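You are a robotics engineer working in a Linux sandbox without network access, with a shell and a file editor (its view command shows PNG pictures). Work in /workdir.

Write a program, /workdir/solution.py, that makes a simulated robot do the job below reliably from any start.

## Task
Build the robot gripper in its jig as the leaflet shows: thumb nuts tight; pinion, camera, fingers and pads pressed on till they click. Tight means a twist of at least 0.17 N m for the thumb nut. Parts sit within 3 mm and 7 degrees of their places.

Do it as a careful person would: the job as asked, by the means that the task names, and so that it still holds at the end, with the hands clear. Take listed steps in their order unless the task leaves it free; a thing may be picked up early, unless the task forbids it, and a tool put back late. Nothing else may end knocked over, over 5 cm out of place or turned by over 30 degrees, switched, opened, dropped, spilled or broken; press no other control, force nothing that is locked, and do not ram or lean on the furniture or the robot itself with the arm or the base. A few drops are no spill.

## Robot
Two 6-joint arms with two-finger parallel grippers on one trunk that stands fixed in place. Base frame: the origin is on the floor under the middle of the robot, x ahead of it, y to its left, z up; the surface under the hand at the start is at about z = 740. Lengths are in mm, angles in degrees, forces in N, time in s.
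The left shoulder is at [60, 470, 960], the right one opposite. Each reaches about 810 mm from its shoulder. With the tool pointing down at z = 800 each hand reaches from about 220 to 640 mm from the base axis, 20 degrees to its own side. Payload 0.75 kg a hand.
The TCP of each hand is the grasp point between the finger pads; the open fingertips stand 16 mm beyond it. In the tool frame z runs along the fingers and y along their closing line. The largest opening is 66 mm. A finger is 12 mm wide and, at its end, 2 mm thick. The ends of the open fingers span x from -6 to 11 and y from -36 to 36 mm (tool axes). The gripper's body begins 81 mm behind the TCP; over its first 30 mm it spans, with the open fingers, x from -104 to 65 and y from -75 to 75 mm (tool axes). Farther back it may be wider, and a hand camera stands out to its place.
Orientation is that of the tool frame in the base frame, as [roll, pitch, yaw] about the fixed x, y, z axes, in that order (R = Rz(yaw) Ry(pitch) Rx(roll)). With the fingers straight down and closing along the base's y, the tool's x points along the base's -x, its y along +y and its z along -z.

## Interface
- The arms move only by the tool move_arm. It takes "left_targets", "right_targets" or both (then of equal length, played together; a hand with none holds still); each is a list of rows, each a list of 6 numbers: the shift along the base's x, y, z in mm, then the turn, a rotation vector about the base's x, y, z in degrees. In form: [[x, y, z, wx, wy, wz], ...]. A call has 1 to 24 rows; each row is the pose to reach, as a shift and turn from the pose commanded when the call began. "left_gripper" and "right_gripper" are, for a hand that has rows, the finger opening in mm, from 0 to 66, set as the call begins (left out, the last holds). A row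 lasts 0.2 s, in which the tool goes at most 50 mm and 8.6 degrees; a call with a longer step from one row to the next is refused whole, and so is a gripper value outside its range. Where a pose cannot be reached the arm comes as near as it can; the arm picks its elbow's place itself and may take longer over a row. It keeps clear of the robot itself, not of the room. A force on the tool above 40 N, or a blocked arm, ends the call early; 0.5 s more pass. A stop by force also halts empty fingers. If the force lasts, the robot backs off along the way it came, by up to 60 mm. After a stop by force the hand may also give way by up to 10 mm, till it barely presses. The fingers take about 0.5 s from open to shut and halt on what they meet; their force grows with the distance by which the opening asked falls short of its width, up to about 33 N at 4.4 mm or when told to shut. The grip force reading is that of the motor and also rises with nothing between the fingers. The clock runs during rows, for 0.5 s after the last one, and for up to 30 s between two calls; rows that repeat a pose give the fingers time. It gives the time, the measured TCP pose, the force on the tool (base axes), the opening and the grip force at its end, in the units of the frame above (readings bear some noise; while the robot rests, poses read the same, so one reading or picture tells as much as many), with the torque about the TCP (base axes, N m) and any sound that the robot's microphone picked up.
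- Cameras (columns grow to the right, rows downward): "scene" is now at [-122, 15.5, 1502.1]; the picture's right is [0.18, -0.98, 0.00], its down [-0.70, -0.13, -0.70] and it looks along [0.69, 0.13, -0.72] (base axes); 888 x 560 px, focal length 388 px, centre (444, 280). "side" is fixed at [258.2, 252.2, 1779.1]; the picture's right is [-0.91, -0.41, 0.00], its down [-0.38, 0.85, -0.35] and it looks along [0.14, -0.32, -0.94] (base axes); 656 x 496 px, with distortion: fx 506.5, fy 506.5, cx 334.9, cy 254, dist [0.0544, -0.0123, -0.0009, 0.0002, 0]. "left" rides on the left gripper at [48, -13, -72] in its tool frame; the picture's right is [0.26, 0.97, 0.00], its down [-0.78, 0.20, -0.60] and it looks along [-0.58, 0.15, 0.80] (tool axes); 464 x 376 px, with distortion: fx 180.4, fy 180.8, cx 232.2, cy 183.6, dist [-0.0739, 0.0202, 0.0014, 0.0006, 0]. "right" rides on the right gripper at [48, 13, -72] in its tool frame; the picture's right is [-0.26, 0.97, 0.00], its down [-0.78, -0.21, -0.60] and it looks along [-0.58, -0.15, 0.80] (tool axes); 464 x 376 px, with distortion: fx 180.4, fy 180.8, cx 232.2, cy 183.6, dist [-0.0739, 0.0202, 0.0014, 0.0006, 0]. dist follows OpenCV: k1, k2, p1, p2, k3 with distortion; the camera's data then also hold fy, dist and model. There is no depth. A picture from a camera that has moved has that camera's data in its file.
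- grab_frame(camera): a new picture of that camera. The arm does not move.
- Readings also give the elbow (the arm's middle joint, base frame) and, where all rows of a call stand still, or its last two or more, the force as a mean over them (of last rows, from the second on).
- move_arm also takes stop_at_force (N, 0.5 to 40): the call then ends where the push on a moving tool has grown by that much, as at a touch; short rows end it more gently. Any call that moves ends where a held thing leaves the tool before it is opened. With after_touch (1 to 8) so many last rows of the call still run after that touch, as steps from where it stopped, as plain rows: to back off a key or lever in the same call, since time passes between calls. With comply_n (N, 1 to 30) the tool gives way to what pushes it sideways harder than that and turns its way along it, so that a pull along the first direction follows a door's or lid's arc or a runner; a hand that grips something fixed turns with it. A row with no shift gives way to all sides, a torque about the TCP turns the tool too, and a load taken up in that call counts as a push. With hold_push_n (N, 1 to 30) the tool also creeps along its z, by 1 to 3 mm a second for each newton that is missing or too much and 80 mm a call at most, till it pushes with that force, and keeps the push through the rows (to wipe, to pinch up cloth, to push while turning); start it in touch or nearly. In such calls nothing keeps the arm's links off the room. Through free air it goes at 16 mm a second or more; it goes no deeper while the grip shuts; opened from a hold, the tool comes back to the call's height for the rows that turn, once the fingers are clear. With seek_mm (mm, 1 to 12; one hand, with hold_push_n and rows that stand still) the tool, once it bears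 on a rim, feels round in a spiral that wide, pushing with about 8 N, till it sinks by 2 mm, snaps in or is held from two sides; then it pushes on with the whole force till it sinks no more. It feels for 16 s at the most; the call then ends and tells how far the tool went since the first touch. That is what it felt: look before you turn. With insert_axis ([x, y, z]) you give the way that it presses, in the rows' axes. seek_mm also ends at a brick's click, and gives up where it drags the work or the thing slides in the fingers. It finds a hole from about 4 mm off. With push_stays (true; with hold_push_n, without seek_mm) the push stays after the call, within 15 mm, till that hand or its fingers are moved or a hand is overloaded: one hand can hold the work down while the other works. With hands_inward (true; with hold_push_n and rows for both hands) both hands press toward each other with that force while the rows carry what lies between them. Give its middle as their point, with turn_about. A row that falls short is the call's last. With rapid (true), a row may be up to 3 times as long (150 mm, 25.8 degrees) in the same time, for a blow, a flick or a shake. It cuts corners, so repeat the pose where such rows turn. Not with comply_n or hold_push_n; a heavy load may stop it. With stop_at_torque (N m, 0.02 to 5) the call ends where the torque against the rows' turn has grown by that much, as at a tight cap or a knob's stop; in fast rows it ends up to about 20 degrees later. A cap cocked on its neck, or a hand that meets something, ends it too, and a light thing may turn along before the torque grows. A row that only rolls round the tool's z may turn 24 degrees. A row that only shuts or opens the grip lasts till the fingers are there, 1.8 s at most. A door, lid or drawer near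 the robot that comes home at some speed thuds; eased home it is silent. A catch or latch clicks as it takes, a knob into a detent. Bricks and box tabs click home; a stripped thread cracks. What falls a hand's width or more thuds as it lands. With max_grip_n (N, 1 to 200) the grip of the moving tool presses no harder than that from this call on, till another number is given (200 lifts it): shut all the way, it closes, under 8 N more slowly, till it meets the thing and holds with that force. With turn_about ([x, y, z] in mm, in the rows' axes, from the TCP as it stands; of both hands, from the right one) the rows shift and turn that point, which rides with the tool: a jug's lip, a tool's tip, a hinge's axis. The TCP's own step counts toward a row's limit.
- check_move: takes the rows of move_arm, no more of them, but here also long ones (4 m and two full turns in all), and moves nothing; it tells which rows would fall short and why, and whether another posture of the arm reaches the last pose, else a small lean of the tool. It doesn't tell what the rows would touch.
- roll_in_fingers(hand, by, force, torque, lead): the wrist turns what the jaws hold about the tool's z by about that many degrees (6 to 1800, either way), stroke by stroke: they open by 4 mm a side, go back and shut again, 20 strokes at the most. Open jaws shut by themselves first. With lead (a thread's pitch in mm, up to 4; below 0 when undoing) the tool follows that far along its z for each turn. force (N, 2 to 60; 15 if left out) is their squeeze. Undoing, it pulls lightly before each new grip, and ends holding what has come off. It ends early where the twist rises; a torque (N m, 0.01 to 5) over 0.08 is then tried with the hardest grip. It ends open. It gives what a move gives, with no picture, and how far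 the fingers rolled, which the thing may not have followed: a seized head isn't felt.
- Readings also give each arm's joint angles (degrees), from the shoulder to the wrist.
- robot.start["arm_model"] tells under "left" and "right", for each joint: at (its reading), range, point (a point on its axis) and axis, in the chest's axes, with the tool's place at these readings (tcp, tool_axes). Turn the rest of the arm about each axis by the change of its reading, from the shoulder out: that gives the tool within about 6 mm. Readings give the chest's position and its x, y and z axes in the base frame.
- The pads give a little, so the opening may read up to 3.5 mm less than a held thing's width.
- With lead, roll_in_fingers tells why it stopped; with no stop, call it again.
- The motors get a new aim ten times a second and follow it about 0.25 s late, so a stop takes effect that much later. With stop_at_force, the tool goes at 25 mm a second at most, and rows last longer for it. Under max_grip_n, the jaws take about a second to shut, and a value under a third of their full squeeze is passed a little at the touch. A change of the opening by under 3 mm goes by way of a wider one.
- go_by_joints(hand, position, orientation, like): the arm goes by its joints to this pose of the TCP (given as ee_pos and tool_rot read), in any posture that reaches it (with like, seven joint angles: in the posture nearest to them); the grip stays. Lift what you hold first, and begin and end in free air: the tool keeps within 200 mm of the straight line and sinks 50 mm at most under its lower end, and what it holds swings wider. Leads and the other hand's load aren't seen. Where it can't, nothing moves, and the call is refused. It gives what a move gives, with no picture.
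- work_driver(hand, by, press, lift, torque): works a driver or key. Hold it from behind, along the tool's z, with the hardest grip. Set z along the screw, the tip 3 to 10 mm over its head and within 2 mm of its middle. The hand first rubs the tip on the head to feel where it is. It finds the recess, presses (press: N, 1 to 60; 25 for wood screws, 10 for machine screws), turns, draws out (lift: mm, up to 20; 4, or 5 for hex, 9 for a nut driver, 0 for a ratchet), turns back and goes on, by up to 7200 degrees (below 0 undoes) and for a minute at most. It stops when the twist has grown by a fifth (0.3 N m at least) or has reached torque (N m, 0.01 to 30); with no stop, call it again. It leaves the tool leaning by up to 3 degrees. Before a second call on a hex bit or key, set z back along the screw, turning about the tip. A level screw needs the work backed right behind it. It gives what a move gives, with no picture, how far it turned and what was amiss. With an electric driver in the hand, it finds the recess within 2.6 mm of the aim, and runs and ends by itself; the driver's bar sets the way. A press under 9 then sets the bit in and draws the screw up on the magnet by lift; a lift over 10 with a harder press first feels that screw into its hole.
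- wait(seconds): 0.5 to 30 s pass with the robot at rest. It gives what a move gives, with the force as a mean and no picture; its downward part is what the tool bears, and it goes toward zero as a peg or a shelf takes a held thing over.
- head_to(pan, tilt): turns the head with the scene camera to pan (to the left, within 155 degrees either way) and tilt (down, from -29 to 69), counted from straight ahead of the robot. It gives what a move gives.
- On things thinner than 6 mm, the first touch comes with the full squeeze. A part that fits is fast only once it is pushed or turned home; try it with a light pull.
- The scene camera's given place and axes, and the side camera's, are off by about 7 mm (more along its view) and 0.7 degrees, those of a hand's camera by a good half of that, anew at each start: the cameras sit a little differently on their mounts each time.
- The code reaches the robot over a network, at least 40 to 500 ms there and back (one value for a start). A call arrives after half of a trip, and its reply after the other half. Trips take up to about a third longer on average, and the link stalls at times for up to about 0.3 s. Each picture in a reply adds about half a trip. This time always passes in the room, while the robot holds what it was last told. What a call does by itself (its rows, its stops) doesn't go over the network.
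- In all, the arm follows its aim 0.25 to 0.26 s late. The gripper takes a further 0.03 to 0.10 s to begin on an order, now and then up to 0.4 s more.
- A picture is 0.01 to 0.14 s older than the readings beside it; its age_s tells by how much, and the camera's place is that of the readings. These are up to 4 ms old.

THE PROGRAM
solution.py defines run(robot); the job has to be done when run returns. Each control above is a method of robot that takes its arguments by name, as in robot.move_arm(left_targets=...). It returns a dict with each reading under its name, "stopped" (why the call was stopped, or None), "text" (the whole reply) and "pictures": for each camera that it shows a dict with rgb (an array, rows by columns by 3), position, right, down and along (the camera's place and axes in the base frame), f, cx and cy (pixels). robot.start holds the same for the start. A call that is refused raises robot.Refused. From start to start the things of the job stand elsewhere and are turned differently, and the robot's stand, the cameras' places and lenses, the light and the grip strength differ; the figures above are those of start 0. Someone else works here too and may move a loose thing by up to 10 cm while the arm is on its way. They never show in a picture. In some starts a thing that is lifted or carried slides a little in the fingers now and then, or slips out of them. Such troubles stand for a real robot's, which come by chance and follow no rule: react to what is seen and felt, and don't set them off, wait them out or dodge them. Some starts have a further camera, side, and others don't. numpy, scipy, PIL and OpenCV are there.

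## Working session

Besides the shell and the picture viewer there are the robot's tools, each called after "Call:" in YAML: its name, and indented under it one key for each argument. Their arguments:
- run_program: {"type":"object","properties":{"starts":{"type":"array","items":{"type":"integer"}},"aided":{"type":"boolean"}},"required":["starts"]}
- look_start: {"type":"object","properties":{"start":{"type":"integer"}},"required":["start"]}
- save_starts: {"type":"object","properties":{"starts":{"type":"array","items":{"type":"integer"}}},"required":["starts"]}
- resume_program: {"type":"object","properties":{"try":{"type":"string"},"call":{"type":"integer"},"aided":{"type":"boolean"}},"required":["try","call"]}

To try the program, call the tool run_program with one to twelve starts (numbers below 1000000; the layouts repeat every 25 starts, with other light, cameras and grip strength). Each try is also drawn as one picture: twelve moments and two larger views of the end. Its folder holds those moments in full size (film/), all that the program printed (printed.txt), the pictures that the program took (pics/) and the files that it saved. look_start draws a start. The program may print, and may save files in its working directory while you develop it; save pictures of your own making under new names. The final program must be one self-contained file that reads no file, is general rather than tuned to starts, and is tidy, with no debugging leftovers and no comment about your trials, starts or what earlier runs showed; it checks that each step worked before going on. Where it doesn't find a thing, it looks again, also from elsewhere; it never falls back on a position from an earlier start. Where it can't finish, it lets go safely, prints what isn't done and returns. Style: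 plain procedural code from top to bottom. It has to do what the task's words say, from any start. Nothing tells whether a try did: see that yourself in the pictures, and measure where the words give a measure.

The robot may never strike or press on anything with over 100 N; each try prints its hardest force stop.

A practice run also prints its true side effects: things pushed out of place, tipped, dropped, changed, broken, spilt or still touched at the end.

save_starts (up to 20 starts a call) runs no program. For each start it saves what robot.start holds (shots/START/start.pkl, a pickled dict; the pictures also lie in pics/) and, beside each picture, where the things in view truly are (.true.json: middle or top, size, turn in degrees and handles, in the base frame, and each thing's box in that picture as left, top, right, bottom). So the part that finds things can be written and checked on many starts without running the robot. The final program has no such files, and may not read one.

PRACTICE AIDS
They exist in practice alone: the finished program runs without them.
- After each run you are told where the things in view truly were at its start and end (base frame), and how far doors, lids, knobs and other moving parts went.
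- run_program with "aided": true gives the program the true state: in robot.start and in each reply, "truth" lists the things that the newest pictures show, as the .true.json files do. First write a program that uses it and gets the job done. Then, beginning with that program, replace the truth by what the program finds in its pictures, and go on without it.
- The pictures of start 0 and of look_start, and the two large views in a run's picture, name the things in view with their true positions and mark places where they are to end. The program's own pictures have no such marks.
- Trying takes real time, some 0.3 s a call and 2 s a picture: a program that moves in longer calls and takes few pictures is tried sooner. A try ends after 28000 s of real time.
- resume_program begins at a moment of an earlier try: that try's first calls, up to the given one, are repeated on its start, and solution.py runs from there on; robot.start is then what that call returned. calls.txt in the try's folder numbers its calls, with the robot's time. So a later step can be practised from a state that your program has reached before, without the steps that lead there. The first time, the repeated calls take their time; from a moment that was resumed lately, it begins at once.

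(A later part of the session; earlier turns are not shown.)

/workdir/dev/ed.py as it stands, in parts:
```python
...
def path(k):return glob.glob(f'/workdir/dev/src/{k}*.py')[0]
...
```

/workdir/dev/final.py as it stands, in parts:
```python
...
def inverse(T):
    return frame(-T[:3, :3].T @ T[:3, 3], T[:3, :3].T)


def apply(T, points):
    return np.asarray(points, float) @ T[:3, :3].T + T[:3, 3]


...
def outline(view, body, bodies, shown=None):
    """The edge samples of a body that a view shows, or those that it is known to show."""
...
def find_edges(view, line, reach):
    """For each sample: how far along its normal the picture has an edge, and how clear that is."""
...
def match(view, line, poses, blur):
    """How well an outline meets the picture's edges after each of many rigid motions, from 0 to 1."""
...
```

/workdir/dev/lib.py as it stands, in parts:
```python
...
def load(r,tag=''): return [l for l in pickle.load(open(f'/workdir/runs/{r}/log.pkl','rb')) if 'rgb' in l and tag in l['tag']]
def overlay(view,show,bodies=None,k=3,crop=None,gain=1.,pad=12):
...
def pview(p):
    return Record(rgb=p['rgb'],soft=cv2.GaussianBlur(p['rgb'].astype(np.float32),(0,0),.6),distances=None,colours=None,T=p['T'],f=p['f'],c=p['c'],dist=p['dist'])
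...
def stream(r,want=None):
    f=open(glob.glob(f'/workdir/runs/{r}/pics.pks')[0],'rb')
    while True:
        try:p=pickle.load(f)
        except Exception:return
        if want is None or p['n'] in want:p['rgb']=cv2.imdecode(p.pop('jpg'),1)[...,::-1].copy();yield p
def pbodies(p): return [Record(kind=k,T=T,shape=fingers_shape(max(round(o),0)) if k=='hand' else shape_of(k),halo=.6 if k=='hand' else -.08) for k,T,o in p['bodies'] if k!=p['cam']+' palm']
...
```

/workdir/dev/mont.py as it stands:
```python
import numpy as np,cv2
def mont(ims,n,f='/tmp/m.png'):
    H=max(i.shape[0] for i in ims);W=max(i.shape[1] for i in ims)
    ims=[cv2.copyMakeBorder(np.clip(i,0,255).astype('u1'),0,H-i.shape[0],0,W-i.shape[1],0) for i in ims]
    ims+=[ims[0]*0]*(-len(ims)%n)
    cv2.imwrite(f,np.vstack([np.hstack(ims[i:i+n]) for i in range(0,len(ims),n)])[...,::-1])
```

```bash
cd /workdir; dev/lg 029_start2 1385 1500 obs | grep -v "housing\|deck" | cut -c1-110 | uniq | awk '/obs/{k=$3; if(seen[k]++)next} {print}' | head -60
```

```text
[1387] obs 255 r cover 0.8 [-0.02 0.03 -0.02 0.01 -0.19 -0.02]
[1387] obs 254 l cover 0.7 [ 1.12 -0.08 -1.18 0.09 0.09 0.03]
[1391] obs 257 r cover 0.8 [-0. 0.08 -0.03 -0.06 -0.13 0.01]
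[1391] obs 256 l cover 0.7 [-0.07 -0.53 -0.4 0.06 0.16 0.03]
[1392] over 2 [-1.7 -1.74 2.97 -0.17 0.1 0.27] 18.4
[1396] obs 259 r cover 0.8 [ 0. -0. -0.01 0.01 -0.11 -0.01]
[1396] obs 258 l cover 0.7 [-0.02 -0.33 -0.22 0.04 -0. 0.07]
[1398] over 2 [-0.9 -0.36 2.6 0.28 0.12 -0.16] 18.4
[1400] land [ 1.4 0.11 1.57 0.79 -0.28 -0.47]
[1404] obs 261 r cover 0.8 [ 0.01 -0.17 0.1 -1.9 -0.01 0.01]
[1404] obs 260 l cover 0.7 [-0. -0.16 -0.48 0.03 0.11 -0. ]
[1406] over 3 [-1.6 -0.6 3.58 -2.11 0.37 -0.08] 18.4
[1410] obs 263 r cover 0.8 [ 0.01 -0.01 0.03 -0.03 -0.06 -0.04]
[1410] obs 262 l cover 0.7 [-0.09 -0.18 -0. 0.1 0.11 0.01]
[1413] over 3 [-0.8 -1.04 2.45 -0.04 0.29 -0.23] 18.4
[1415] land [ 0.9 -0.39 -1.59 0.24 -0. -0.32]
[1418] obs 265 r cover 0.8 [ 0. -0.05 0.06 -0.74 0. 0. ]
[1418] obs 264 l cover 0.7 [ 0.07 -0.09 -0.01 0.06 0.06 0.03]
[1422] over 4 [-0.6 -0.02 3.06 -0.8 0.15 0.03] 18.4
[1424] land [ 2.1 -1.14 1.81 -0.11 -0.11 -0.36]
[1428] obs 267 r cover 0.6 [ 0.08 0.01 -1.2 1.02 -0.26 -0.09]
[1428] obs 266 l cover 0.5 [ 0.03 -0.55 -0.73 0.06 -0.01 0.09]
[1428] SLID cover 1.0 0.64 0.81
[1430] over 3 [0.4 0.18 2.81 1.24 0.17 0.09] 18.4
[1432] land [ 1.1 -1.52 -0.53 1.74 0.05 -0.23]
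[1436] obs 269 r cover 0.8 [ 0.01 0.3 0.14 2.84 -0.27 -0.11]
[1436] obs 268 l cover 0.7 [ 0.05 0.06 -0.14 0.21 0.11 0.08]
[1439] over 3 [-0.7 -0.58 2.7 2.93 0.02 0.05] 18.4
[1442] obs 271 r cover 0.8 [ 0.01 -0.12 0.05 -0.83 -0.03 -0.01]
[1442] obs 270 l cover 0.7 [ 0.61 -0.2 -0.12 -0.01 -0.07 0. ]
[1446] over 4 [ 0.8 0.36 2.64 -0.53 -0.6 -0.05] 18.4
[1450] obs 273 r cover 0.8 [ 0. 0.06 -0.01 0.48 0.02 -0.03]
[1450] obs 272 l cover 0.7 [-0.15 -0.04 -0.08 0.05 0.05 0.04]
[1450] over 1 [-3.4 1.97 2.45 0.14 0.68 0.24] 18.4
[1454] obs 275 r cover 0.8 [ 0.02 -0. 0.04 0.02 -0.12 -0.03]
[1454] obs 274 l cover 0.7 [ 0.03 -0. 0.04 0.03 0.06 0.06]
[1457] over 3 [-0.9 1.46 3.21 -0.22 0.05 0.21] 18.4
[1459] land [ 2.3 0.02 1.65 0.51 -0.47 0.13]
[1463] obs 277 r cover 0.8 [-0. 0.04 0. 0.31 -0.07 -0.05]
[1463] obs 276 l cover 0.7 [ 0.15 -0.02 -0.12 0.03 0.11 0.03]
[1466] over 3 [-0.1 -0.7 2.06 0.21 0.22 -0.15] 18.4
[1468] land [ 2.1 0.2 1.7 0.63 -0.08 -0.37]
[1472] obs 279 r cover 0.8 [-0. -0.01 0.03 0.04 0.02 -0.03]
[1472] obs 278 l cover 0.7 [ 0.03 -0.22 -0.24 -0.03 0.19 0. ]
[1472] over 1 [-1.3 1.59 2.09 0.03 0.72 0.07] 18.4
[1474] land [-0.3 -1.97 -1.41 0.26 0.34 0.02]
[1476] land [-0.1 -1.31 -4.42 0.16 0.36 -0.08]
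[1478] before 0.5 [ 1.6 -1.4 4.46 0.46 -0.28 0.01] 0.0 [1.6, 0.2, 2.8]
[1479] before 2 [ 2.1 -1.54 3.95 1.17 -0.4 -0.13] 0.0 [10.2, 5.9, 9.0]
[1482] obs 281 r cover 0.8 [ 0.02 -0.57 -0.04 -4.87 0.08 0.11]
[1482] obs 280 l cover 0.6 [ 0.33 0.66 0.47 0.01 -0.02 0.08]
[1482] held 3.8 0.5 9.0 [ 0.0 -0.14 4.37 -3.05 0.22 0.26]
[1486] obs 283 r cover 0.8 [-0.02 0.21 0.01 1.41 -0.05 -0.05]
[1486] obs 282 l cover 0.7 [ 0.32 -0.14 -0.41 0.04 0.06 -0.07]
[1489] over 3 [-0.0 -0.52 2.51 1.61 -0.34 -0.39] 18.4
[1493] obs 285 r cover 0.8 [-0.01 -0.02 0.01 -0.01 -0.05 0. ]
[1493] obs 284 l cover 0.7 [-0.35 0.02 -0.43 0.03 0.03 -0.1 ]
[1494] over 2 [ 0.9 0.29 2.98 0.33 -0.39 -0.21] 18.4
[1496] land [ 2.4 0.35 0.4 0.83 -0.5 -0.68]
[1496] TROUBLE the cover did not find its place
```

```bash
cd /workdir; python dev/v.py 029_start2 cover 75 254 258 264 276 259 265 277 281; grep "rack" runs/029_start2/log.txt | awk -F'[][]' '$2>1300 && $2<1700' | head -5
```

```text
(no output)
```

View /tmp/m.png

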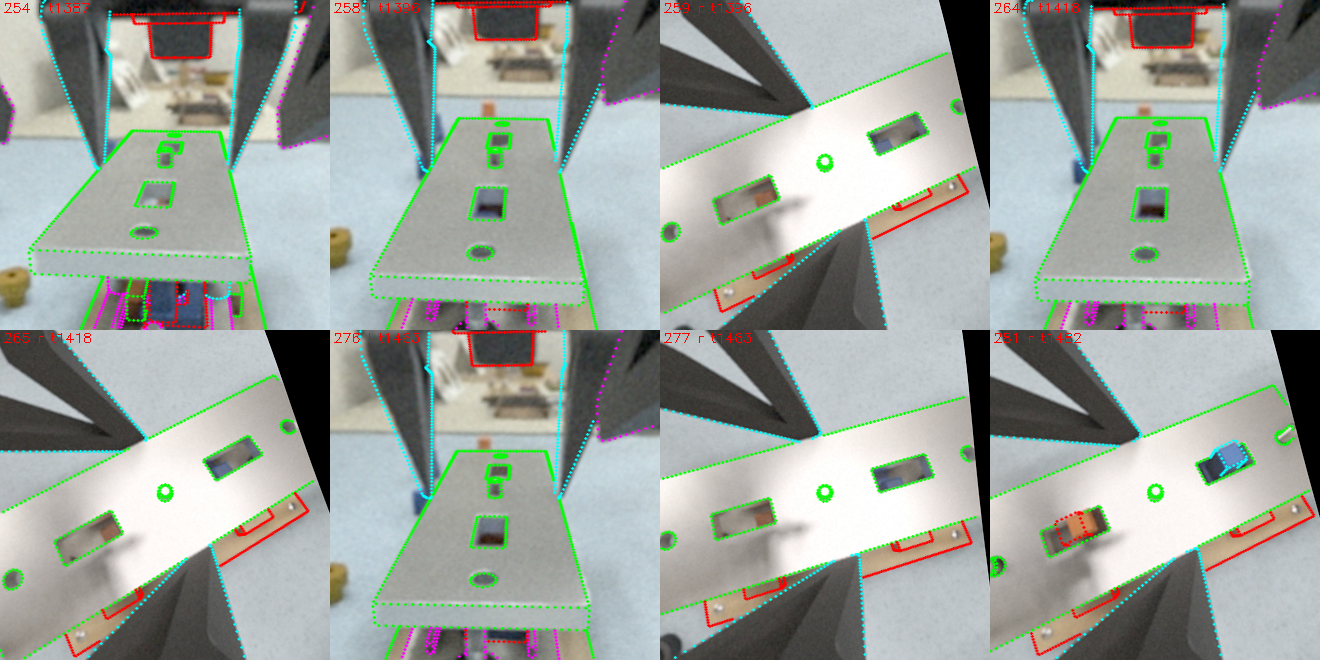

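```bash
cd /workdir; cat > dev/land.py <<'E'
import sys,re,glob,collections,numpy as np
D=collections.defaultdict(list);H=collections.Counter();Lc=collections.Counter();TT=collections.defaultdict(list)
for d in sorted(glob.glob(f'/workdir/runs/{sys.argv[1]}*'),key=lambda d:int(d.split('start')[-1])):
    kind=None;s='';t0=None
    def flush():
        global s
        if s:D[kind.split()[-1]].append(d.split('start')[-1]+':'+s)
        s=''
    last=None
    for l in open(d+'/log.txt'):
        if m:=re.match(r'\[(\d+)\] PART ([a-z ]+) ',l):
            if m[2]!=kind:flush()
            kind=m[2]
        elif 'CHECKPOINT' in l:
            t=int(l[1:l.index(']')])
            if t0 and kind:TT[kind.split()[-1]].append(t-t0)
            t0=t;flush()
        elif '  over ' in l:s+='.';last='o'
        elif '  land ' in l and last=='o':s=s[:-1]+'x';last='l'
        elif '  held ' in l:s=s[:-1]+'P'
        elif 'TROUBLE' in l:s+='!'
    flush()
for k in D:print(k,int(np.median(TT[k] or 0)),'s',*D[k])
E
python dev/land.py 029; python dev/land.py 028 | cut -c1-200
```

```text
battery 124 s 1:.P 2:...P 3:.P 6:P 8:P 10:P 11:P 12:P 14:.P 21:..P
controller 101 s 1:xx..x.xx...x.xx!P 2:P 3:P 6:...P 8:P 10:.P 11:P 12:.P 14:.P 21:.P
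servo 89 s 1:.P 2:!..P 3:P 6:.P 8:!.....xP 10:P 11:..P 12:.P 14:.P 21:.P
deck 91 s 1:..P.!!!!!!!! 2:PP 3:P 6:.P 8:....P 10:P 11:P 12:P 14:......PP!!!!!!!! 21:P
pinion 86 s 2:P 3:P 6:P 8:.P 10:P 11:P 12:.x.P 21:P
rack 110 s 2:P 2:..P 3:P 3:.P 6:P 6:...x..P 8:....x.x.P 8:x.P 10:...P 10:P 11:P 11:P 12:..P 12:.P 21:..P 21:P
spacer 94 s 2:xPP 2:....P 3:P 3:P 6:P 6:P 8:P 8:P 10:P 10:P 11:P 11:.P 12:P 12:.P 21:P 21:P
roller 87 s 2:P 2:.P 3:.P 3:x.x.P 6:P 6:!P 8:P 8:..xxP 10:x!P 10:P 11:P 11:P 12:P 12:.P 21:.x.P 21:x..x..P
cover 121 s 2:.x.xxx...xxP.x!.xxxxx..xx..x!!x..Px.x.x.Pxx!.P.x.xx.....Px.xP!....x..xxxxxx.x!.xx..x.x..xxx.x!xx.x............! 3:.P 6:P 8:....P 10:P 11:P 12:..P 21:......x...PPP.P
camera 84 s 3:.P 6:!!!!!!!! 8:!!!!!!!! 10:!!!!!!!! 11:P 12:.P 21:!..P
nut 512 s 3:P 3:P 11:P!!! 12:P 12:x.xxx..x.xP 21:..P! 21:..P
finger 198 s 3:P 3:P 12:...xxxxxxx.x!P 12:x.xx.xxx.xx!...x..P 21:x....xx..x.x..xP 21:P
pad 95 s 3:P 3:P 12:.P 12:.P 12:! 21:P 21:!!!!!!
battery 110 s 0:...x 2:!!!! 4:.x 5:x 7:x 9:.x 13:.x 18:x
controller 110 s 0:x 4:x 5:!!!x 7:.x 9:.x 13:..x 18:.x
servo 85 s 0:.x 4:...x 5:x 7:x 9:.xx 13:x 18:...x
deck 84 s 0:...x 4:.x!!!! 5:x 7:x 9:x 13:x 18:x
pinion 68 s 0:.x 5:x 7:.x 9:x 13:x 18:..x
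rack 94 s 0:.x 0:.x 5:x 5:.x 7:.x 7:x 9:x 9:.x 13:x 13:x 18:.x 18:!!!x
spacer 91 s 0:x 0:.x.x 5:x 5:x 7:x 7:.x 9:x 9:xx.x.xx 13:x 13:x 18:.x 18:x
roller 103 s 0:x.xx 0:x 5:!xx.xx 5:x.x 7:x 7:.x 9:.x.x 9:.x.x 13:!!!! 18:!xx.x 18:x
cover 89 s 0:.x..xxxxxxx.!..x 5:!x!!! 7:..x 9:! 18:.x
camera 68 s 0:.x 7:x 18:.x
nut 963 s 0:.x!!x 0:.x 18:x 18:.x!x!!!
finger 105 s 0:.x.x.x....x.!.......x..x.!.xx.xxxx..xx!.x.x..x..x.x! 7:.x 7:x
pad 104 s 7:.x 7:x
```

```bash
cd /workdir; dev/lg 029_start12 2160 2345 obs | cut -c1-120 | awk '/obs/{k=$3 $5 $6; if(seen[k]++)next} {print}' | head -75; grep " over " runs/029_start12/log.txt | awk -F'[][]' '$2>2160 && $2<2345' | sed 's/.*doubt//' | head -3
```

```text
[2162] obs 319 s blue finger 0.7 [ 0.64 -0.13 -0.04 -0.04 0.03 1.88]
[2162] obs 318 s blue finger 0.6 [-0.81 0.83 -0.43 -0.09 -0.01 -0.78]
[2162] PART blue finger 0.7 [ 487.96 -370.91 740. ] -104 0 []
[2162] hop right 22 lean 0 False [ 12. 35. 99. 3. 46. 115.] [52. 46. 77. 3. 57. 52.]
[2169] obs 320 r blue finger 0.7 [ 0.2 0.18 0.02 -0.06 -0.08 -0.75]
[2171] obs 321 r blue finger 0.7 [-0.04 -0.22 0.01 -0.08 0.03 -0.05]
[2174] obs 322 r blue finger 0.7 [-0.28 -0.05 -0.73 -0.02 -0.03 0.21]
[2177] lowered 2 [ 1.3 1.15 -0.93 0.07 -0.19 -0.07]
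[2181] obs 323 r blue finger 0.7 [-0.4 -1.06 0.31 -0.21 -0.21 -0.45]
[2181] in hand [ 0.0 -0.04 -0.11 0.11 0.45 0.52] 21.4
[2186] obs 324 r blue finger 0.7 [ 0.09 -0.02 -0.08 0.01 -0.08 -0.07]
[2195] obs 325 r blue finger 0.8 [-0.0 0.64 0.14 0.04 -0.22 -0.78]
[2195] left at [ 0.2 -1.2 -0.01 -0.01 0.07 0.76]
[2195] hop left 22 lean 24 True [ -55. 52. 69. -21. 41. -130.] [-44. 54. 49. 18. 61. 130.]
[2204] obs 326 l blue finger 0.7 [ 0.47 0.82 0.08 -0.22 -0.21 1.04]
[2206] obs 327 l blue finger 0.8 [ 0.41 -0.23 0.23 0.02 -0.01 -0.11]
[2209] obs 328 l blue finger 0.8 [ 0.44 -0.05 0.01 0.06 -0.06 -0.04]
[2212] lowered 2 [ 0.6 0. -0.8 0.27 0.06 0.05]
[2216] obs 329 l blue finger 0.8 [ 0.2 -0.32 -0.27 0.06 0.1 -0.09]
[2216] in hand [-0.3 0.47 0.81 -0.35 0.01 -0.01] 21.2
[2236] obs 331 l cover 0.9 [-0.49 -1.56 -0.28 -0.34 0.01 0.03]
[2236] obs 330 r cover 0.8 [ 0.3 -1.59 -0.5 -0.3 -0.08 -0. ]
[2236] obs 330 r blue rack 0.7 [ 0.09 1.67 0.32 0.02 -0.05 -0.04]
[2236] SLID blue rack 1.0 0.71 0.92
[2236] obs 331 l blue finger 0.9 [ 0.01 -0.09 -0.09 -0.05 -0.02 -0.02]
[2236] obs 330 r blue finger 0.8 [ 0.09 0.23 -0.83 -0.03 0.02 0. ]
[2240] obs 333 l cover 0.9 [-0.32 -0.09 -0.35 -0.18 0.01 -0.04]
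[2240] obs 332 r cover 0.8 [ 0.0 -0.31 0.14 0.11 -0.02 0.03]
[2240] obs 332 r blue rack 0.6 [ 0.03 0.41 -0.01 -0.01 -0.02 -0.01]
[2240] SLID blue rack 2.5 0.69 0.79
[2240] obs 333 l blue finger 0.9 [ 0.01 -0.04 0.04 -0.01 -0.03 0.04]
[2240] obs 332 r blue finger 0.7 [ 0.01 0.11 -0.3 0.03 -0.06 -0. ]
[2243] over 2 [ 2.3 1.34 2.25 -0.02 -0.02 0.2 ] 11.5
[2247] obs 335 l cover 0.9 [ 0.01 -0.33 -0.26 -0.09 -0.02 -0.03]
[2247] obs 334 r cover 0.7 [ 0.01 -0.13 0.03 0.07 -0. -0. ]
[2247] obs 334 r blue rack 0.7 [-0.03 0.61 -0. -0. -0.03 -0.01]
[2247] obs 335 l blue finger 0.9 [-0.0 -0.02 0.09 -0.06 0.03 0.07]
[2247] obs 334 r blue finger 0.8 [ 0. 0.1 -0.18 0.04 -0.04 -0. ]
[2247] over 1 [-2.1 0.11 2.3 0.58 0.34 0.15] 11.5
[2251] obs 337 l cover 0.9 [ 0.19 0.21 -0.15 -0.04 -0.06 0. ]
[2251] obs 336 r cover 0.7 [-0.13 -0.21 0.04 0.04 0.02 0.01]
[2251] obs 336 r blue rack 0.8 [ 0.02 0.84 0. -0.01 -0.07 -0.02]
[2251] obs 337 l blue finger 0.8 [-0. -0.03 0.08 -0.05 0.02 0.04]
[2251] obs 336 r blue finger 0.8 [-0.01 0.03 -0.32 0.01 -0.04 0.02]
[2254] over 2 [ 0.1 1.41 2.01 -0.08 0.16 0.13] 11.5
[2258] obs 339 l cover 0.9 [-0.03 0.02 -0.05 -0.06 -0.01 -0.02]
[2258] obs 338 r cover 0.7 [ 0.11 0.06 0.06 0.04 0.01 -0.01]
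[2258] obs 338 r blue rack 0.7 [ 0.28 0.62 0.01 -0.01 0.02 -0.01]
[2258] obs 339 l blue finger 0.9 [ 0. -0.02 0.11 -0.06 0.02 0.02]
[2258] obs 338 r blue finger 0.8 [-0.0 0.04 -0.31 0.02 -0.04 0.03]
[2260] over 2 [-0.6 0.09 1.73 -0.06 -0.12 0.13] 11.5
[2262] land [ 1.6 -0.01 1.51 -0.39 -0.66 -0.06]
[2266] obs 341 l cover 0.9 [ 0.05 -0.38 0.03 -0.04 -0.03 0.01]
[2266] obs 340 r cover 0.7 [ 0.06 0.09 0.13 0.04 -0. -0.01]
[2266] obs 340 r blue rack 0.8 [ 0.18 -0.29 -0.01 -0. 0. -0. ]
[2266] obs 341 l blue finger 0.9 [-0.02 -0.01 0.13 -0.06 0.04 -0.01]
[2266] obs 340 r blue finger 0.7 [ 0.01 0.06 -0.19 0.02 -0.05 0.01]
[2269] over 3 [-0.7 0.16 2.85 -0.2 -0.2 0. ] 11.5
[2271] land [ 0.6 0.47 1.21 -0.38 -0.6 -0. ]
[2273] land [ 3.2 0.47 1.43 -0.77 -1.33 -0.04]
[2277] obs 343 l cover 0.9 [-0.22 -0.04 -0.27 -0.05 0.01 -0.02]
[2277] obs 342 r cover 0.7 [-0.01 -0.09 0.06 0. 0.01 0.01]
[2277] obs 342 r blue rack 0.8 [ 0.05 -0.37 -0.01 -0. -0.19 0.01]
[2277] obs 343 l blue finger 0.9 [-0.01 -0.01 0.11 -0.05 0.04 0.02]
[2277] obs 342 r blue finger 0.8 [ 0.0 0.06 -0.25 0.03 -0.04 0.03]
[2280] over 3 [-1.1 0.5 1.53 -0.14 0.09 -0.11] 11.5
[2282] land [ 0.4 0.68 1.4 -0.33 -0.35 0.14]
[2284] land [ 3.2 0.74 1.34 -0.8 -1.08 0.09]
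[2288] obs 345 l cover 0.9 [ 0.04 0.09 -0.1 -0.03 -0.03 0.03]
[2288] obs 344 r cover 0.7 [ 0.02 -0.08 0.07 0.02 0.01 -0.02]
[2288] obs 344 r blue rack 0.8 [-0.02 -0.75 -0.03 -0. -0.15 0. ]
[2288] obs 345 l blue finger 0.9 [-0.01 -0.01 0.1 -0.06 0.05 -0.04]
[2288] obs 344 r blue finger 0.8 [-0.0 0.03 -0.25 0.01 -0.05 0.05]
[2292] over 3 [-0.7 -0.29 1.49 -0.15 0.14 0.07] 11.5
[2294] land [ 1.8 0.03 1.28 -0.49 -0.41 -0.1 ]
 [1.06 0.4  0.47]
 [1.42 0.35 0.42]
 [0.99 0.4  0.46]
```

```bash
cd /workdir; python dev/v.py 029_start12 "blue finger" 45 330 334 338 342 331 335 339 343; cp /tmp/m.png /tmp/m1.png;  python dev/v.py 029_start12 "blue" 0 338 339
```

```text
(no output)
```

View /tmp/m1.png

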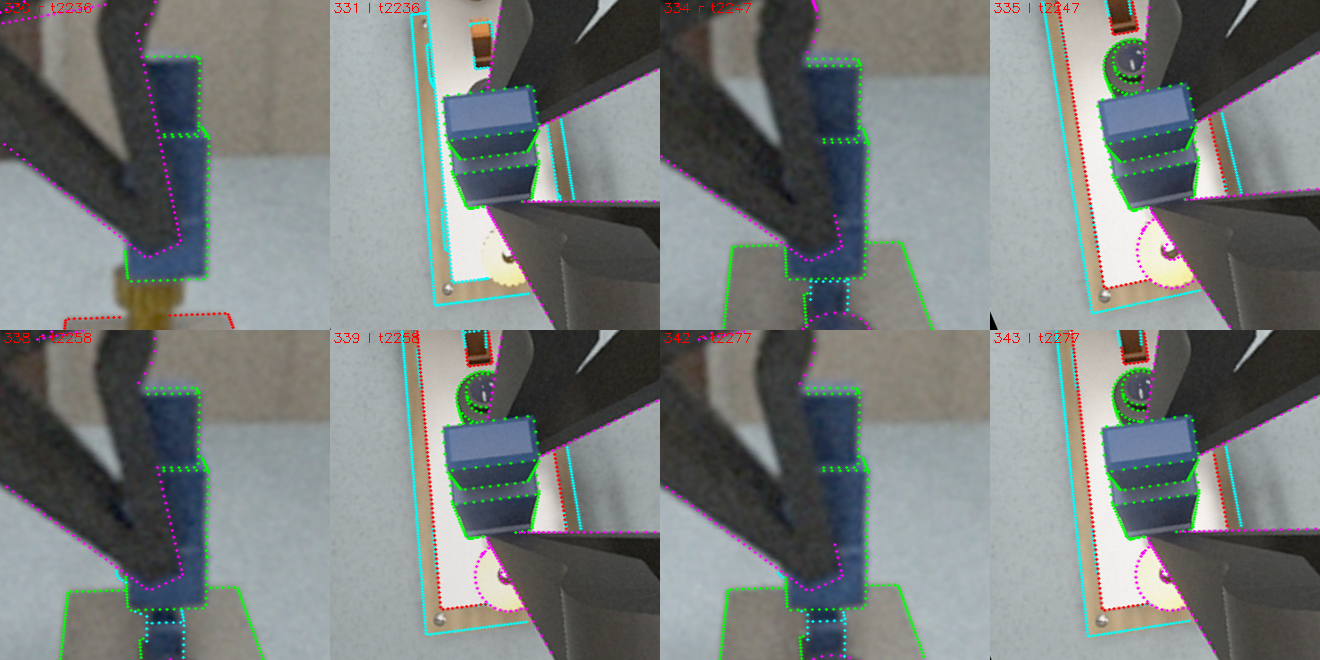

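View /tmp/m.png

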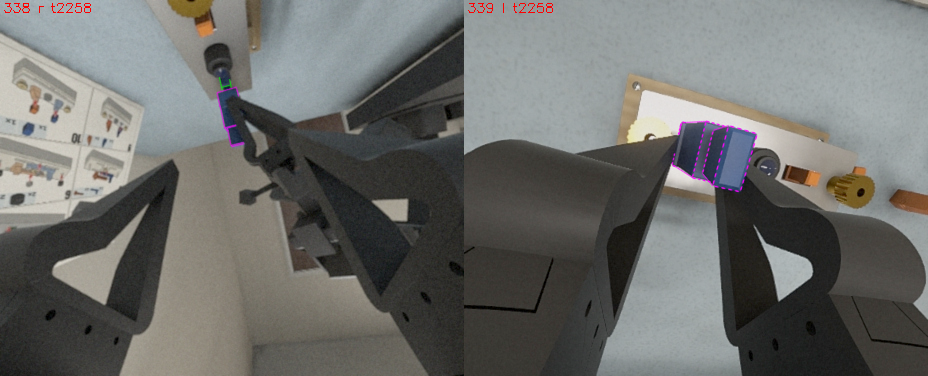

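```bash
cd /workdir; dev/lg 029_start1 352 402 obs | cut -c1-120 | awk '/obs/{k=$3 $5 $6; if(seen[k]++)next} {print}' | head -40; grep " over " runs/029_start1/log.txt | awk -F'[][]' '$2>352 && $2<470' | sed 's/.*doubt//' | head -3;  python dev/v.py 029_start1 "controller" 50 $(dev/lg 029_start1 352 402 obs | awk '/obs/{print $3}' | sort -nu | head -8)
```

```text
[366] obs 68 r housing 0.8 [-0.8 -1.34 0.24 -0.25 0.05 -0.03]
[366] obs 67 l housing 0.7 [-0.08 0.18 0. 0.06 -0.13 0.11]
[366] obs 68 r controller 0.8 [ 0.11 0.11 -0.08 0.12 -0.18 -0.04]
[366] obs 67 l controller 0.7 [ 0.19 0.09 -0.94 0.15 0.1 0.14]
[369] obs 70 r housing 0.8 [-0. -0.4 -0.19 -0.09 0.05 0. ]
[369] obs 69 l housing 0.7 [-0.14 0.23 0.03 0.08 0. 0. ]
[369] obs 70 r controller 0.8 [ 0.31 0.12 0.11 0.17 -0.61 -0.1 ]
[369] obs 69 l controller 0.8 [ 0.3 -0.05 -0.06 -0.04 -0.25 0.04]
[371] over 2 [-0.3 -0.16 1.21 0.23 -0.65 -0.33] 31.5
[373] land [ 1.9 0.22 -1.66 0.6 -1.08 -0.27]
[376] obs 72 r housing 0.8 [ 0.02 0.04 0.07 0.02 -0.02 0.03]
[376] obs 71 l housing 0.7 [ 0.13 0.07 0.02 0.02 -0.02 0.01]
[376] obs 72 r controller 0.7 [-0.13 0.11 0.11 0.21 0.28 -0.02]
[376] obs 71 l controller 0.7 [ 0.71 0.25 -0.87 0.28 -0.9 0.07]
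[376] obs 72 r controller 0.8 [ 1.37 0.27 0.68 0.69 -2.16 -0.57]
[376] obs 71 l controller 0.6 [-0.14 0.29 -1.46 0.19 -0.06 0.05]
[378] over 2 [-0.1 0.3 1.8 0.25 -0.87 0.01] 31.5
[380] land [ 2.0 -0.24 -1.12 0.56 -1.3 0.08]
[384] obs 74 r housing 0.8 [ 0. -0.22 -0.22 -0.05 0.01 0. ]
[384] obs 73 l housing 0.7 [-0.05 -0.04 0.14 -0.03 -0.02 -0.02]
[384] obs 74 r controller 0.8 [-0.47 0.05 0.18 0.1 0.69 0.02]
[384] obs 73 l controller 0.8 [ 0.09 0.08 -0.29 0.1 -0.07 0.09]
[385] over 2 [-2.4 -0.57 0.62 0. 0.7 -0.06] 31.5
[389] obs 76 r housing 0.8 [-0.0 0.12 -0.13 0.02 -0.01 0.02]
[389] obs 75 l housing 0.7 [-0.12 0.07 -0.03 0.02 -0.01 -0.02]
[389] obs 76 r controller 0.8 [-0.21 0.08 0.19 0.14 0.38 0.01]
[389] obs 75 l controller 0.4 [ 0.37 0.11 -0.35 0.17 -0.44 0.04]
[389] obs 75 l controller 0.7 [ 0.98 0.12 -0.03 0.2 -1.48 -0.31]
[389] SLID controller 1.0 0.65 0.79
[390] over 2 [ 0.7 1.2 2.96 4.56 -0.12 -0.18] 31.5
[394] obs 78 r housing 0.8 [ 0.11 -0.06 -0.02 0.01 -0.01 0.01]
[394] obs 77 l housing 0.7 [ 0.01 0.03 -0.02 0.01 -0.01 -0.01]
[394] obs 78 r controller 0.8 [-0.04 0.16 -0.01 0.29 0.08 -0.05]
[394] obs 77 l controller 0.8 [ 0.34 0.16 -1.43 0.11 -0.51 0.09]
[395] over 2 [-0.1 -0.58 1.54 0.37 -0.5 -0.11] 31.5
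[397] land [ 1.6 -0.64 -0.36 0.47 -1.17 -0.22]
[401] obs 80 r housing 0.8 [-0.22 -0.17 -0.19 -0.02 0.03 0.01]
[401] obs 79 l housing 0.7 [ 0.03 0.09 -0. 0.01 -0.01 -0.01]
[401] obs 80 r controller 0.9 [-0.7 -0.06 0.2 -0.19 1.18 -0.01]
[401] obs 79 l controller 0.4 [-0.18 -0.16 0.01 -0.17 0.4 0.08]
 [0.3  0.32 0.28]
 [0.28 0.31 0.27]
 [0.28 0.31 0.26]
```

View /tmp/m.png

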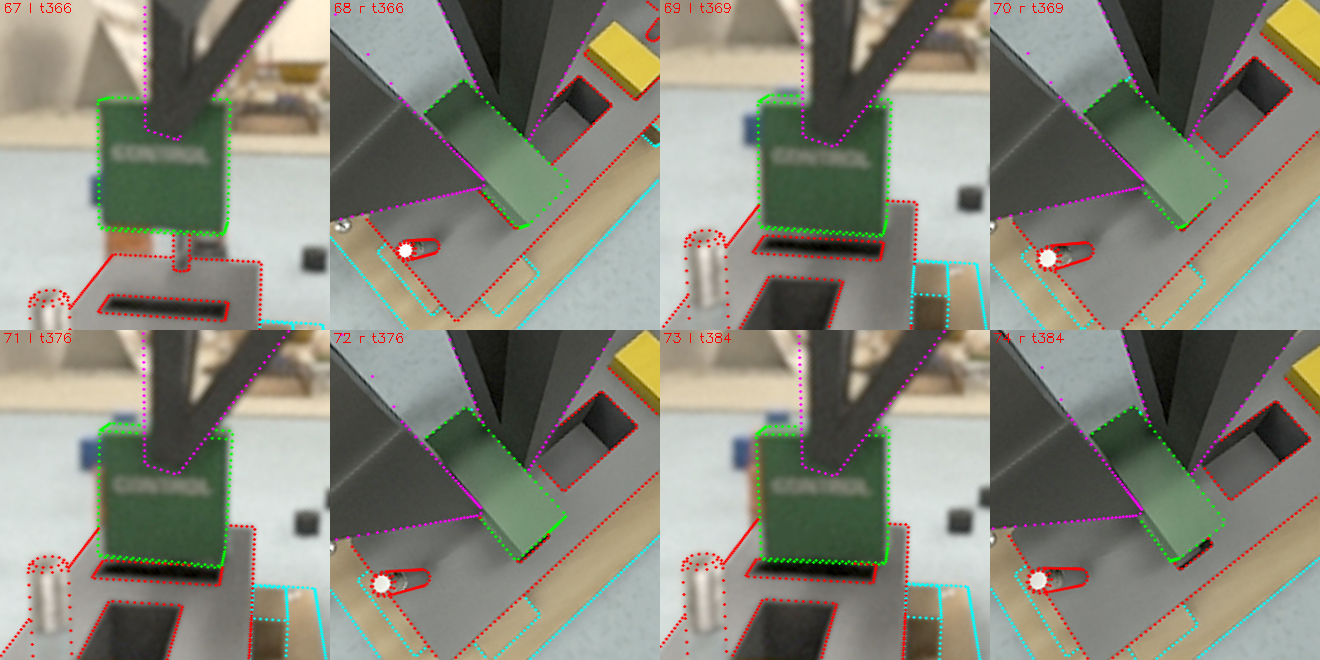

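```bash
cd /workdir; cat dev/lib.py | head -120; dev/show find_edges outline search make_view
```

```text
import os,glob,pickle,sys
os.environ.setdefault('OPENBLAS_NUM_THREADS','1')
for _f in sorted(glob.glob('/workdir/dev/src/*.py')): exec(compile(open(_f).read(),_f,'exec'))
from mont import mont
np.set_printoptions(precision=2,suppress=True,linewidth=200)
def load(r,tag=''): return [l for l in pickle.load(open(f'/workdir/runs/{r}/log.pkl','rb')) if 'rgb' in l and tag in l['tag']]
def overlay(view,show,bodies=None,k=3,crop=None,gain=1.,pad=12):
    L=[outline(view,b,bodies or show) for b in show]
    H,W=view.rgb.shape[:2]
    if crop=='auto' and len(L[0].pixels):
        P=L[0].pixels;lo=np.maximum(P.min(0)-pad,0).astype(int);hi=np.minimum(P.max(0)+pad,[W,H]).astype(int);crop=(*lo,*hi);k=k/max(hi-lo)
    elif crop=='auto':crop=None;k=k/W
    x0,y0,x1,y1=crop or (0,0,W,H)
    im=cv2.resize(np.clip(255*(view.rgb[y0:y1,x0:x1]/255.)**(1/gain),0,255).astype('u1'),None,fx=k,fy=k,interpolation=cv2.INTER_CUBIC)
    for l,c in zip(L,itertools.cycle([(0,255,0),(255,0,255),(0,255,255),(255,0,0)])):
        for p,n,s in zip(l.pixels,l.normal,l.length):
            t=np.array([n[1],-n[0]])*s*.25;a,b=[tuple((((p+d-[x0,y0]+.5)*k-.5)*16).astype(int)) for d in (t,-t)]
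            cv2.line(im,a,b,c,1,cv2.LINE_AA,4)
    return im
def grid(im,x0,y0,x1,y1,k,step=10,gain=1.):
    o=cv2.resize((255*(im[y0:y1,x0:x1]/255.)**(1/gain)).astype('u1'),None,fx=k,fy=k,interpolation=cv2.INTER_CUBIC)
    for x in range(-(-x0//step)*step,x1,step):
        X=int((x-x0+.5)*k);cv2.line(o,(X,0),(X,6),(255,0,0));cv2.putText(o,str(x),(X-10,17),0,.35,(255,0,0))
    for y in range(-(-y0//step)*step,y1,step):
        Y=int((y-y0+.5)*k);cv2.line(o,(0,Y),(6,Y),(255,0,0));cv2.putText(o,str(y),(8,Y+4),0,.35,(255,0,0))
    return o
def tool(l,h): return frame(l['r'][h+'_ee_pos'],Rotation.from_euler('xyz',l['r'][h+'_tool_rot'],degrees=True).as_matrix())
def pview(p):
    return Record(rgb=p['rgb'],soft=cv2.GaussianBlur(p['rgb'].astype(np.float32),(0,0),.6),distances=None,colours=None,T=p['T'],f=p['f'],c=p['c'],dist=p['dist'])
def pics(r,tag=''): return [p for p in pickle.load(open(f'/workdir/runs/{r}/pics.pkl','rb')) if tag in p['tag']]
def phand(p): return Record(kind='hand',shape=fingers_shape(round(p['op'])),T=p['tool'],halo=.7)
def upright(p,c,r=30,n=360,gain=1.,up=UP):
    """virtual pinhole view aimed at c, covering +-r mm"""
    v=pview(p);z=unit(np.array(c,float)-v.T[:3,3]);x=unit(np.cross(z,up));y=np.cross(z,x);g=np.linspace(-r,r,n)
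    u=project(v,c+g[None,:,None]*x+g[:,None,None]*y)[0].astype('f4')
    return 255*(cv2.remap(p['rgb'],u[...,0],u[...,1],cv2.INTER_CUBIC)/255.)**(1/gain)
def ortho(p,T,z,x0,x1,y0,y1,k=8,Tc=None):
    v=pview(p);X,Y=np.meshgrid(np.arange(x0*k,x1*k)/k,np.arange(y1*k,y0*k,-1)/k)
    u=project(v,apply(T,np.dstack([X,Y,X*0+z])))[0].astype('f4');return cv2.remap(p['rgb'],u[...,0],u[...,1],cv2.INTER_CUBIC)
LAY=pickle.load(open('/workdir/dev/layouts.pkl','rb'))
def truth(s,n):
    t=min([t for k,t in LAY[n] if k==s%25],key=lambda t:t['centre'][0]);return standing(*t['centre'][:2],740,t['yaw'])

def shown(p,bodies,c=None,r=30,n=360,gain=1.,others=(),col=None):
    """upright close-up with outlines of bodies"""
    v=pview(p) if isinstance(p,dict) else p;b=bodies[0]
    if c is None:c=apply(b.T,b.shape.middle)
    e=v.T[:3,3];z=unit(np.array(c,float)-e);x=unit(np.cross(z,UP));y=np.cross(z,x);g=np.linspace(-r,r,n)
    u=project(v,c+g[None,:,None]*x+g[:,None,None]*y)[0].astype('f4')
    im=(255*(cv2.remap(v.rgb,u[...,0],u[...,1],cv2.INTER_CUBIC)/255.)**(1/gain)).astype('u1');D=np.linalg.norm(c-e)
    for b,cl in zip(bodies,itertools.cycle(col or [(0,255,0),(255,0,255),(0,255,255),(255,0,0)])):
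        l=outline(v,b,list(bodies)+list(others),None);Q=l.points-e;Q=Q/(Q@z)[:,None]*D
        for a in np.c_[Q@x,Q@y]:
            if abs(a).max()<r:cv2.circle(im,tuple(((a+r)/(2*r)*(n-1)*16).astype(int)),14,cl,-1,cv2.LINE_AA,4)
    return im
def stream(r,want=None):
    f=open(glob.glob(f'/workdir/runs/{r}/pics.pks')[0],'rb')
    while True:
        try:p=pickle.load(f)
        except Exception:return
        if want is None or p['n'] in want:p['rgb']=cv2.imdecode(p.pop('jpg'),1)[...,::-1].copy();yield p
def pbodies(p): return [Record(kind=k,T=T,shape=fingers_shape(max(round(o),0)) if k=='hand' else shape_of(k),halo=.6 if k=='hand' else -.08) for k,T,o in p['bodies'] if k!=p['cam']+' palm']
NAMES={'servo motor':'servo','motor controller':'controller','battery pack':'battery','guide deck':'deck','slotted cover':'cover','orange rack bar':'orange rack','blue rack bar':'blue rack','steel roller':'roller','cover spacer':'spacer','brass pinion':'pinion','thumb nut':'thumb nut','palm camera':'palm camera','orange finger':'orange finger'}
def true_parts(s):
    return [(k,standing(*t['centre'][:2],740,t['yaw'])@frame((28,-5,0) if 'rack' in k else (0,0,0))) for n,k in NAMES.items() for j,t in LAY[n] if j==s%25]
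def find_edges(view, line, reach):
    """For each sample: how far along its normal the picture has an edge, and how clear that is."""
    steps = np.arange(-reach - 1.5, reach + 1.6, 0.5)
    tangent = line.normal[:, ::-1] * [1, -1] * np.clip(line.length / 3, 0.7, 2.0)[:, None]
    across = line.pixels[:, None] + steps[:, None] * line.normal[:, None]
    colours = sum(sample(view.soft, across + k * tangent[:, None]) for k in (-1, 0, 1)) / 3
    slope = np.linalg.norm(colours[:, 2:] - colours[:, :-2], axis=2)
    slope = (slope[:, 2:] + 2 * slope[:, 1:-1] + slope[:, :-2]) / 4
    before, here, after = slope[:, :-2], slope[:, 1:-1], slope[:, 2:]
    noise = 3.0 + 0.025 * colours.mean((1, 2))[:, None]
    clear = here ** 2 / (here ** 2 + noise ** 2)
    merit = ((here >= before) & (here > after)) * clear * here ** 0.4 * np.exp(-0.8 * (steps[3:-3] / reach) ** 2)
    best = np.arange(len(merit)), merit.argmax(1)
    bend = np.minimum(before[best] - 2 * here[best] + after[best], -1e-6)
    found = steps[3:-3][best[1]] + np.clip(0.25 * (before[best] - after[best]) / bend, -0.25, 0.25)
    return found, (merit[best] > 0) * clear[best] ** 2
def outline(view, body, bodies, shown=None):
    """The edge samples of a body that a view shows, or those that it is known to show."""
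    edges, T = body.shape.edges, body.T
    sight = unit(apply(inverse(T), view.T[:3, 3]) - edges.at)
    face_n, face_m = dot(edges.n, sight), dot(edges.m, sight)
    contour = (face_n > 0) != (face_m > 0)
    index = np.flatnonzero(contour | (~edges.smooth & (np.minimum(face_n, face_m) > 0.1)))
    if shown is not None:
        index, bodies = shown, []
    n, m, along = edges.n[index], edges.m[index], edges.along[index]
    side = unit(np.cross(along, sight[index]))
    side *= np.where(dot(side, n + m) < 0, -1, 1)[:, None]
    bulge = np.where(contour[index, None], side, unit(n + m)) - (n + m) / (1 + dot(n, m))[:, None]
    points = apply(T, edges.at[index] + edges.fillet[index, None] * bulge)
    pixels, depth = project(view, points)
    keep = in_picture(view, pixels) & (depth > 15)
    keep[keep] = unhidden(view, apply(T, edges.at[index[keep]]), bodies, body)
    if body.kind == "hand":
        keep &= np.isinf(cast(body.shape, T, view.T[:3, 3], apply(T, edges.at[index] + 0.2 * side))[0])
    index, points, pixels = index[keep], points[keep], pixels[keep]
    slopes = pixel_slopes(view, points, pixels)
    tangent = np.einsum("ni,nij->nj", along[keep] @ T[:3, :3].T, slopes)
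    normal = unit(tangent)[:, ::-1] * [1, -1]
    normal *= np.where(dot(normal, np.einsum("ni,nij->nj", side[keep] @ T[:3, :3].T, slopes)) < 0, -1, 1)[:, None]
    return Record(index=index, points=points, pixels=pixels, normal=normal, slopes=slopes,
                  length=np.linalg.norm(tangent, axis=1) * edges.length[index], contour=contour[index])
def search(view, body, line, spread):
    """The rigid motion of a body, within a spread, that best lays its outline on the picture."""
    picked = np.searchsorted(np.cumsum(line.length), (np.arange(80) + 0.5) / 80 * line.length.sum())
    line = Record(**{key: value[picked] for key, value in vars(line).items()})
    J = np.einsum("nij,nj->ni", lever(line.points, PIVOT, line.slopes), line.normal) @ spread
    effect, axes = np.linalg.eigh(J.T @ J / len(J))
    blur = max(np.sqrt(effect.sum()) / 3, 1.5)
    guesses = RANDOM.normal(size=(int(np.clip(400 * blur, 400, 2500)), 6))
    while True:
        fit = match(view, line, motions(guesses @ spread.T, PIVOT), min(blur, 6.0))
        order = np.argsort(0.004 * dot(guesses, guesses) - fit)[:max(len(guesses) // 12, 20)]
        if blur < 1.3:
            return motions(guesses[order[:1]] @ spread.T, PIVOT)[0]
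        blur *= 0.72
        jitter = RANDOM.normal(size=(len(order), 9, 6)) / np.sqrt(4 + 2.5 * abs(effect) / blur ** 2) @ axes.T
        jitter[:, 0] = 0
        guesses = (guesses[order, None] + jitter).reshape(-1, 6)
def make_view(picture):
    """A picture with its lens, its camera's pose and its brightness and hue channels."""
    axes = np.array([picture["right"], picture["down"], picture["along"]], float).T
    rgb = np.ascontiguousarray(picture["rgb"])
    return Record(rgb=rgb, soft=cv2.GaussianBlur(rgb.astype(np.float32), (0, 0), 0.6), distances=None, colours=None,
                  T=frame(picture["position"], Rotation.from_matrix(axes).as_matrix()),
                  f=np.array([picture["f"], picture.get("fy", picture["f"])], float),
                  c=np.array([picture["cx"], picture["cy"]], float) - PIXEL_SHIFT,
                  dist=np.array(picture.get("dist", np.zeros(5)), float))
```

```bash
cd /workdir; cat > /tmp/z.py <<'E'
import sys;sys.path.insert(0,'/workdir/dev')
from lib import *
O={}
f=open('/workdir/runs/029_start1/obs.pks','rb')
try:
    while True:n,k,T,fit=pickle.load(f);O[n,k]=T
except Exception:pass
ims=[]
for p in stream('029_start1',[67,71,73]):
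    B=pbodies(p)
    for b in B:
        if (p['n'],b.kind) in O:b.T=p['T']@O[p['n'],b.kind]
    c=[b for b in B if b.kind=='controller']
    ims.append(overlay(pview(p),c+[b for b in B if b.kind in('housing',)],B,450,'auto',1.4,14))
    v=pview(p);l=outline(v,c[0],B);fo,cl=find_edges(v,l,2.5);loc=apply(inverse(c[0].T),l.points)
    for nm,m in(('y+',loc[:,1]>18),('y-',loc[:,1]<-18),('top',loc[:,2]>39),('bot',loc[:,2]<1.2)):
        m=m&l.contour;print(p['n'],nm,m.sum(),np.median(fo[m]).round(2),cl[m].mean().round(2),end=' | ')
    print(np.linalg.norm(p['T'][:3,3]-c[0].T[:3,3]),l.pixels.mean(0))
mont(ims,3)
E
python /tmp/z.py
```

```text
67 y+ 27 -0.37 0.96 | 67 y- 27 -0.78 0.97 | 67 top 15 -1.21 0.94 | 67 bot 27 -0.61 0.97 | 209.42065463375064 [213.19 110.04]
71 y+ 27 -0.23 0.96 | 71 y- 27 -0.01 0.96 | 71 top 15 -1.03 0.87 | 71 bot 27 0.71 0.93 | 214.3575409376472 [225.66  97.06]
73 y+ 27 -0.58 0.96 | 73 y- 27 -0.61 0.97 | 73 top 14 -0.47 0.95 | 73 bot 27 -0.45 0.92 | 214.65431361205137 [224.87  94.75]
```

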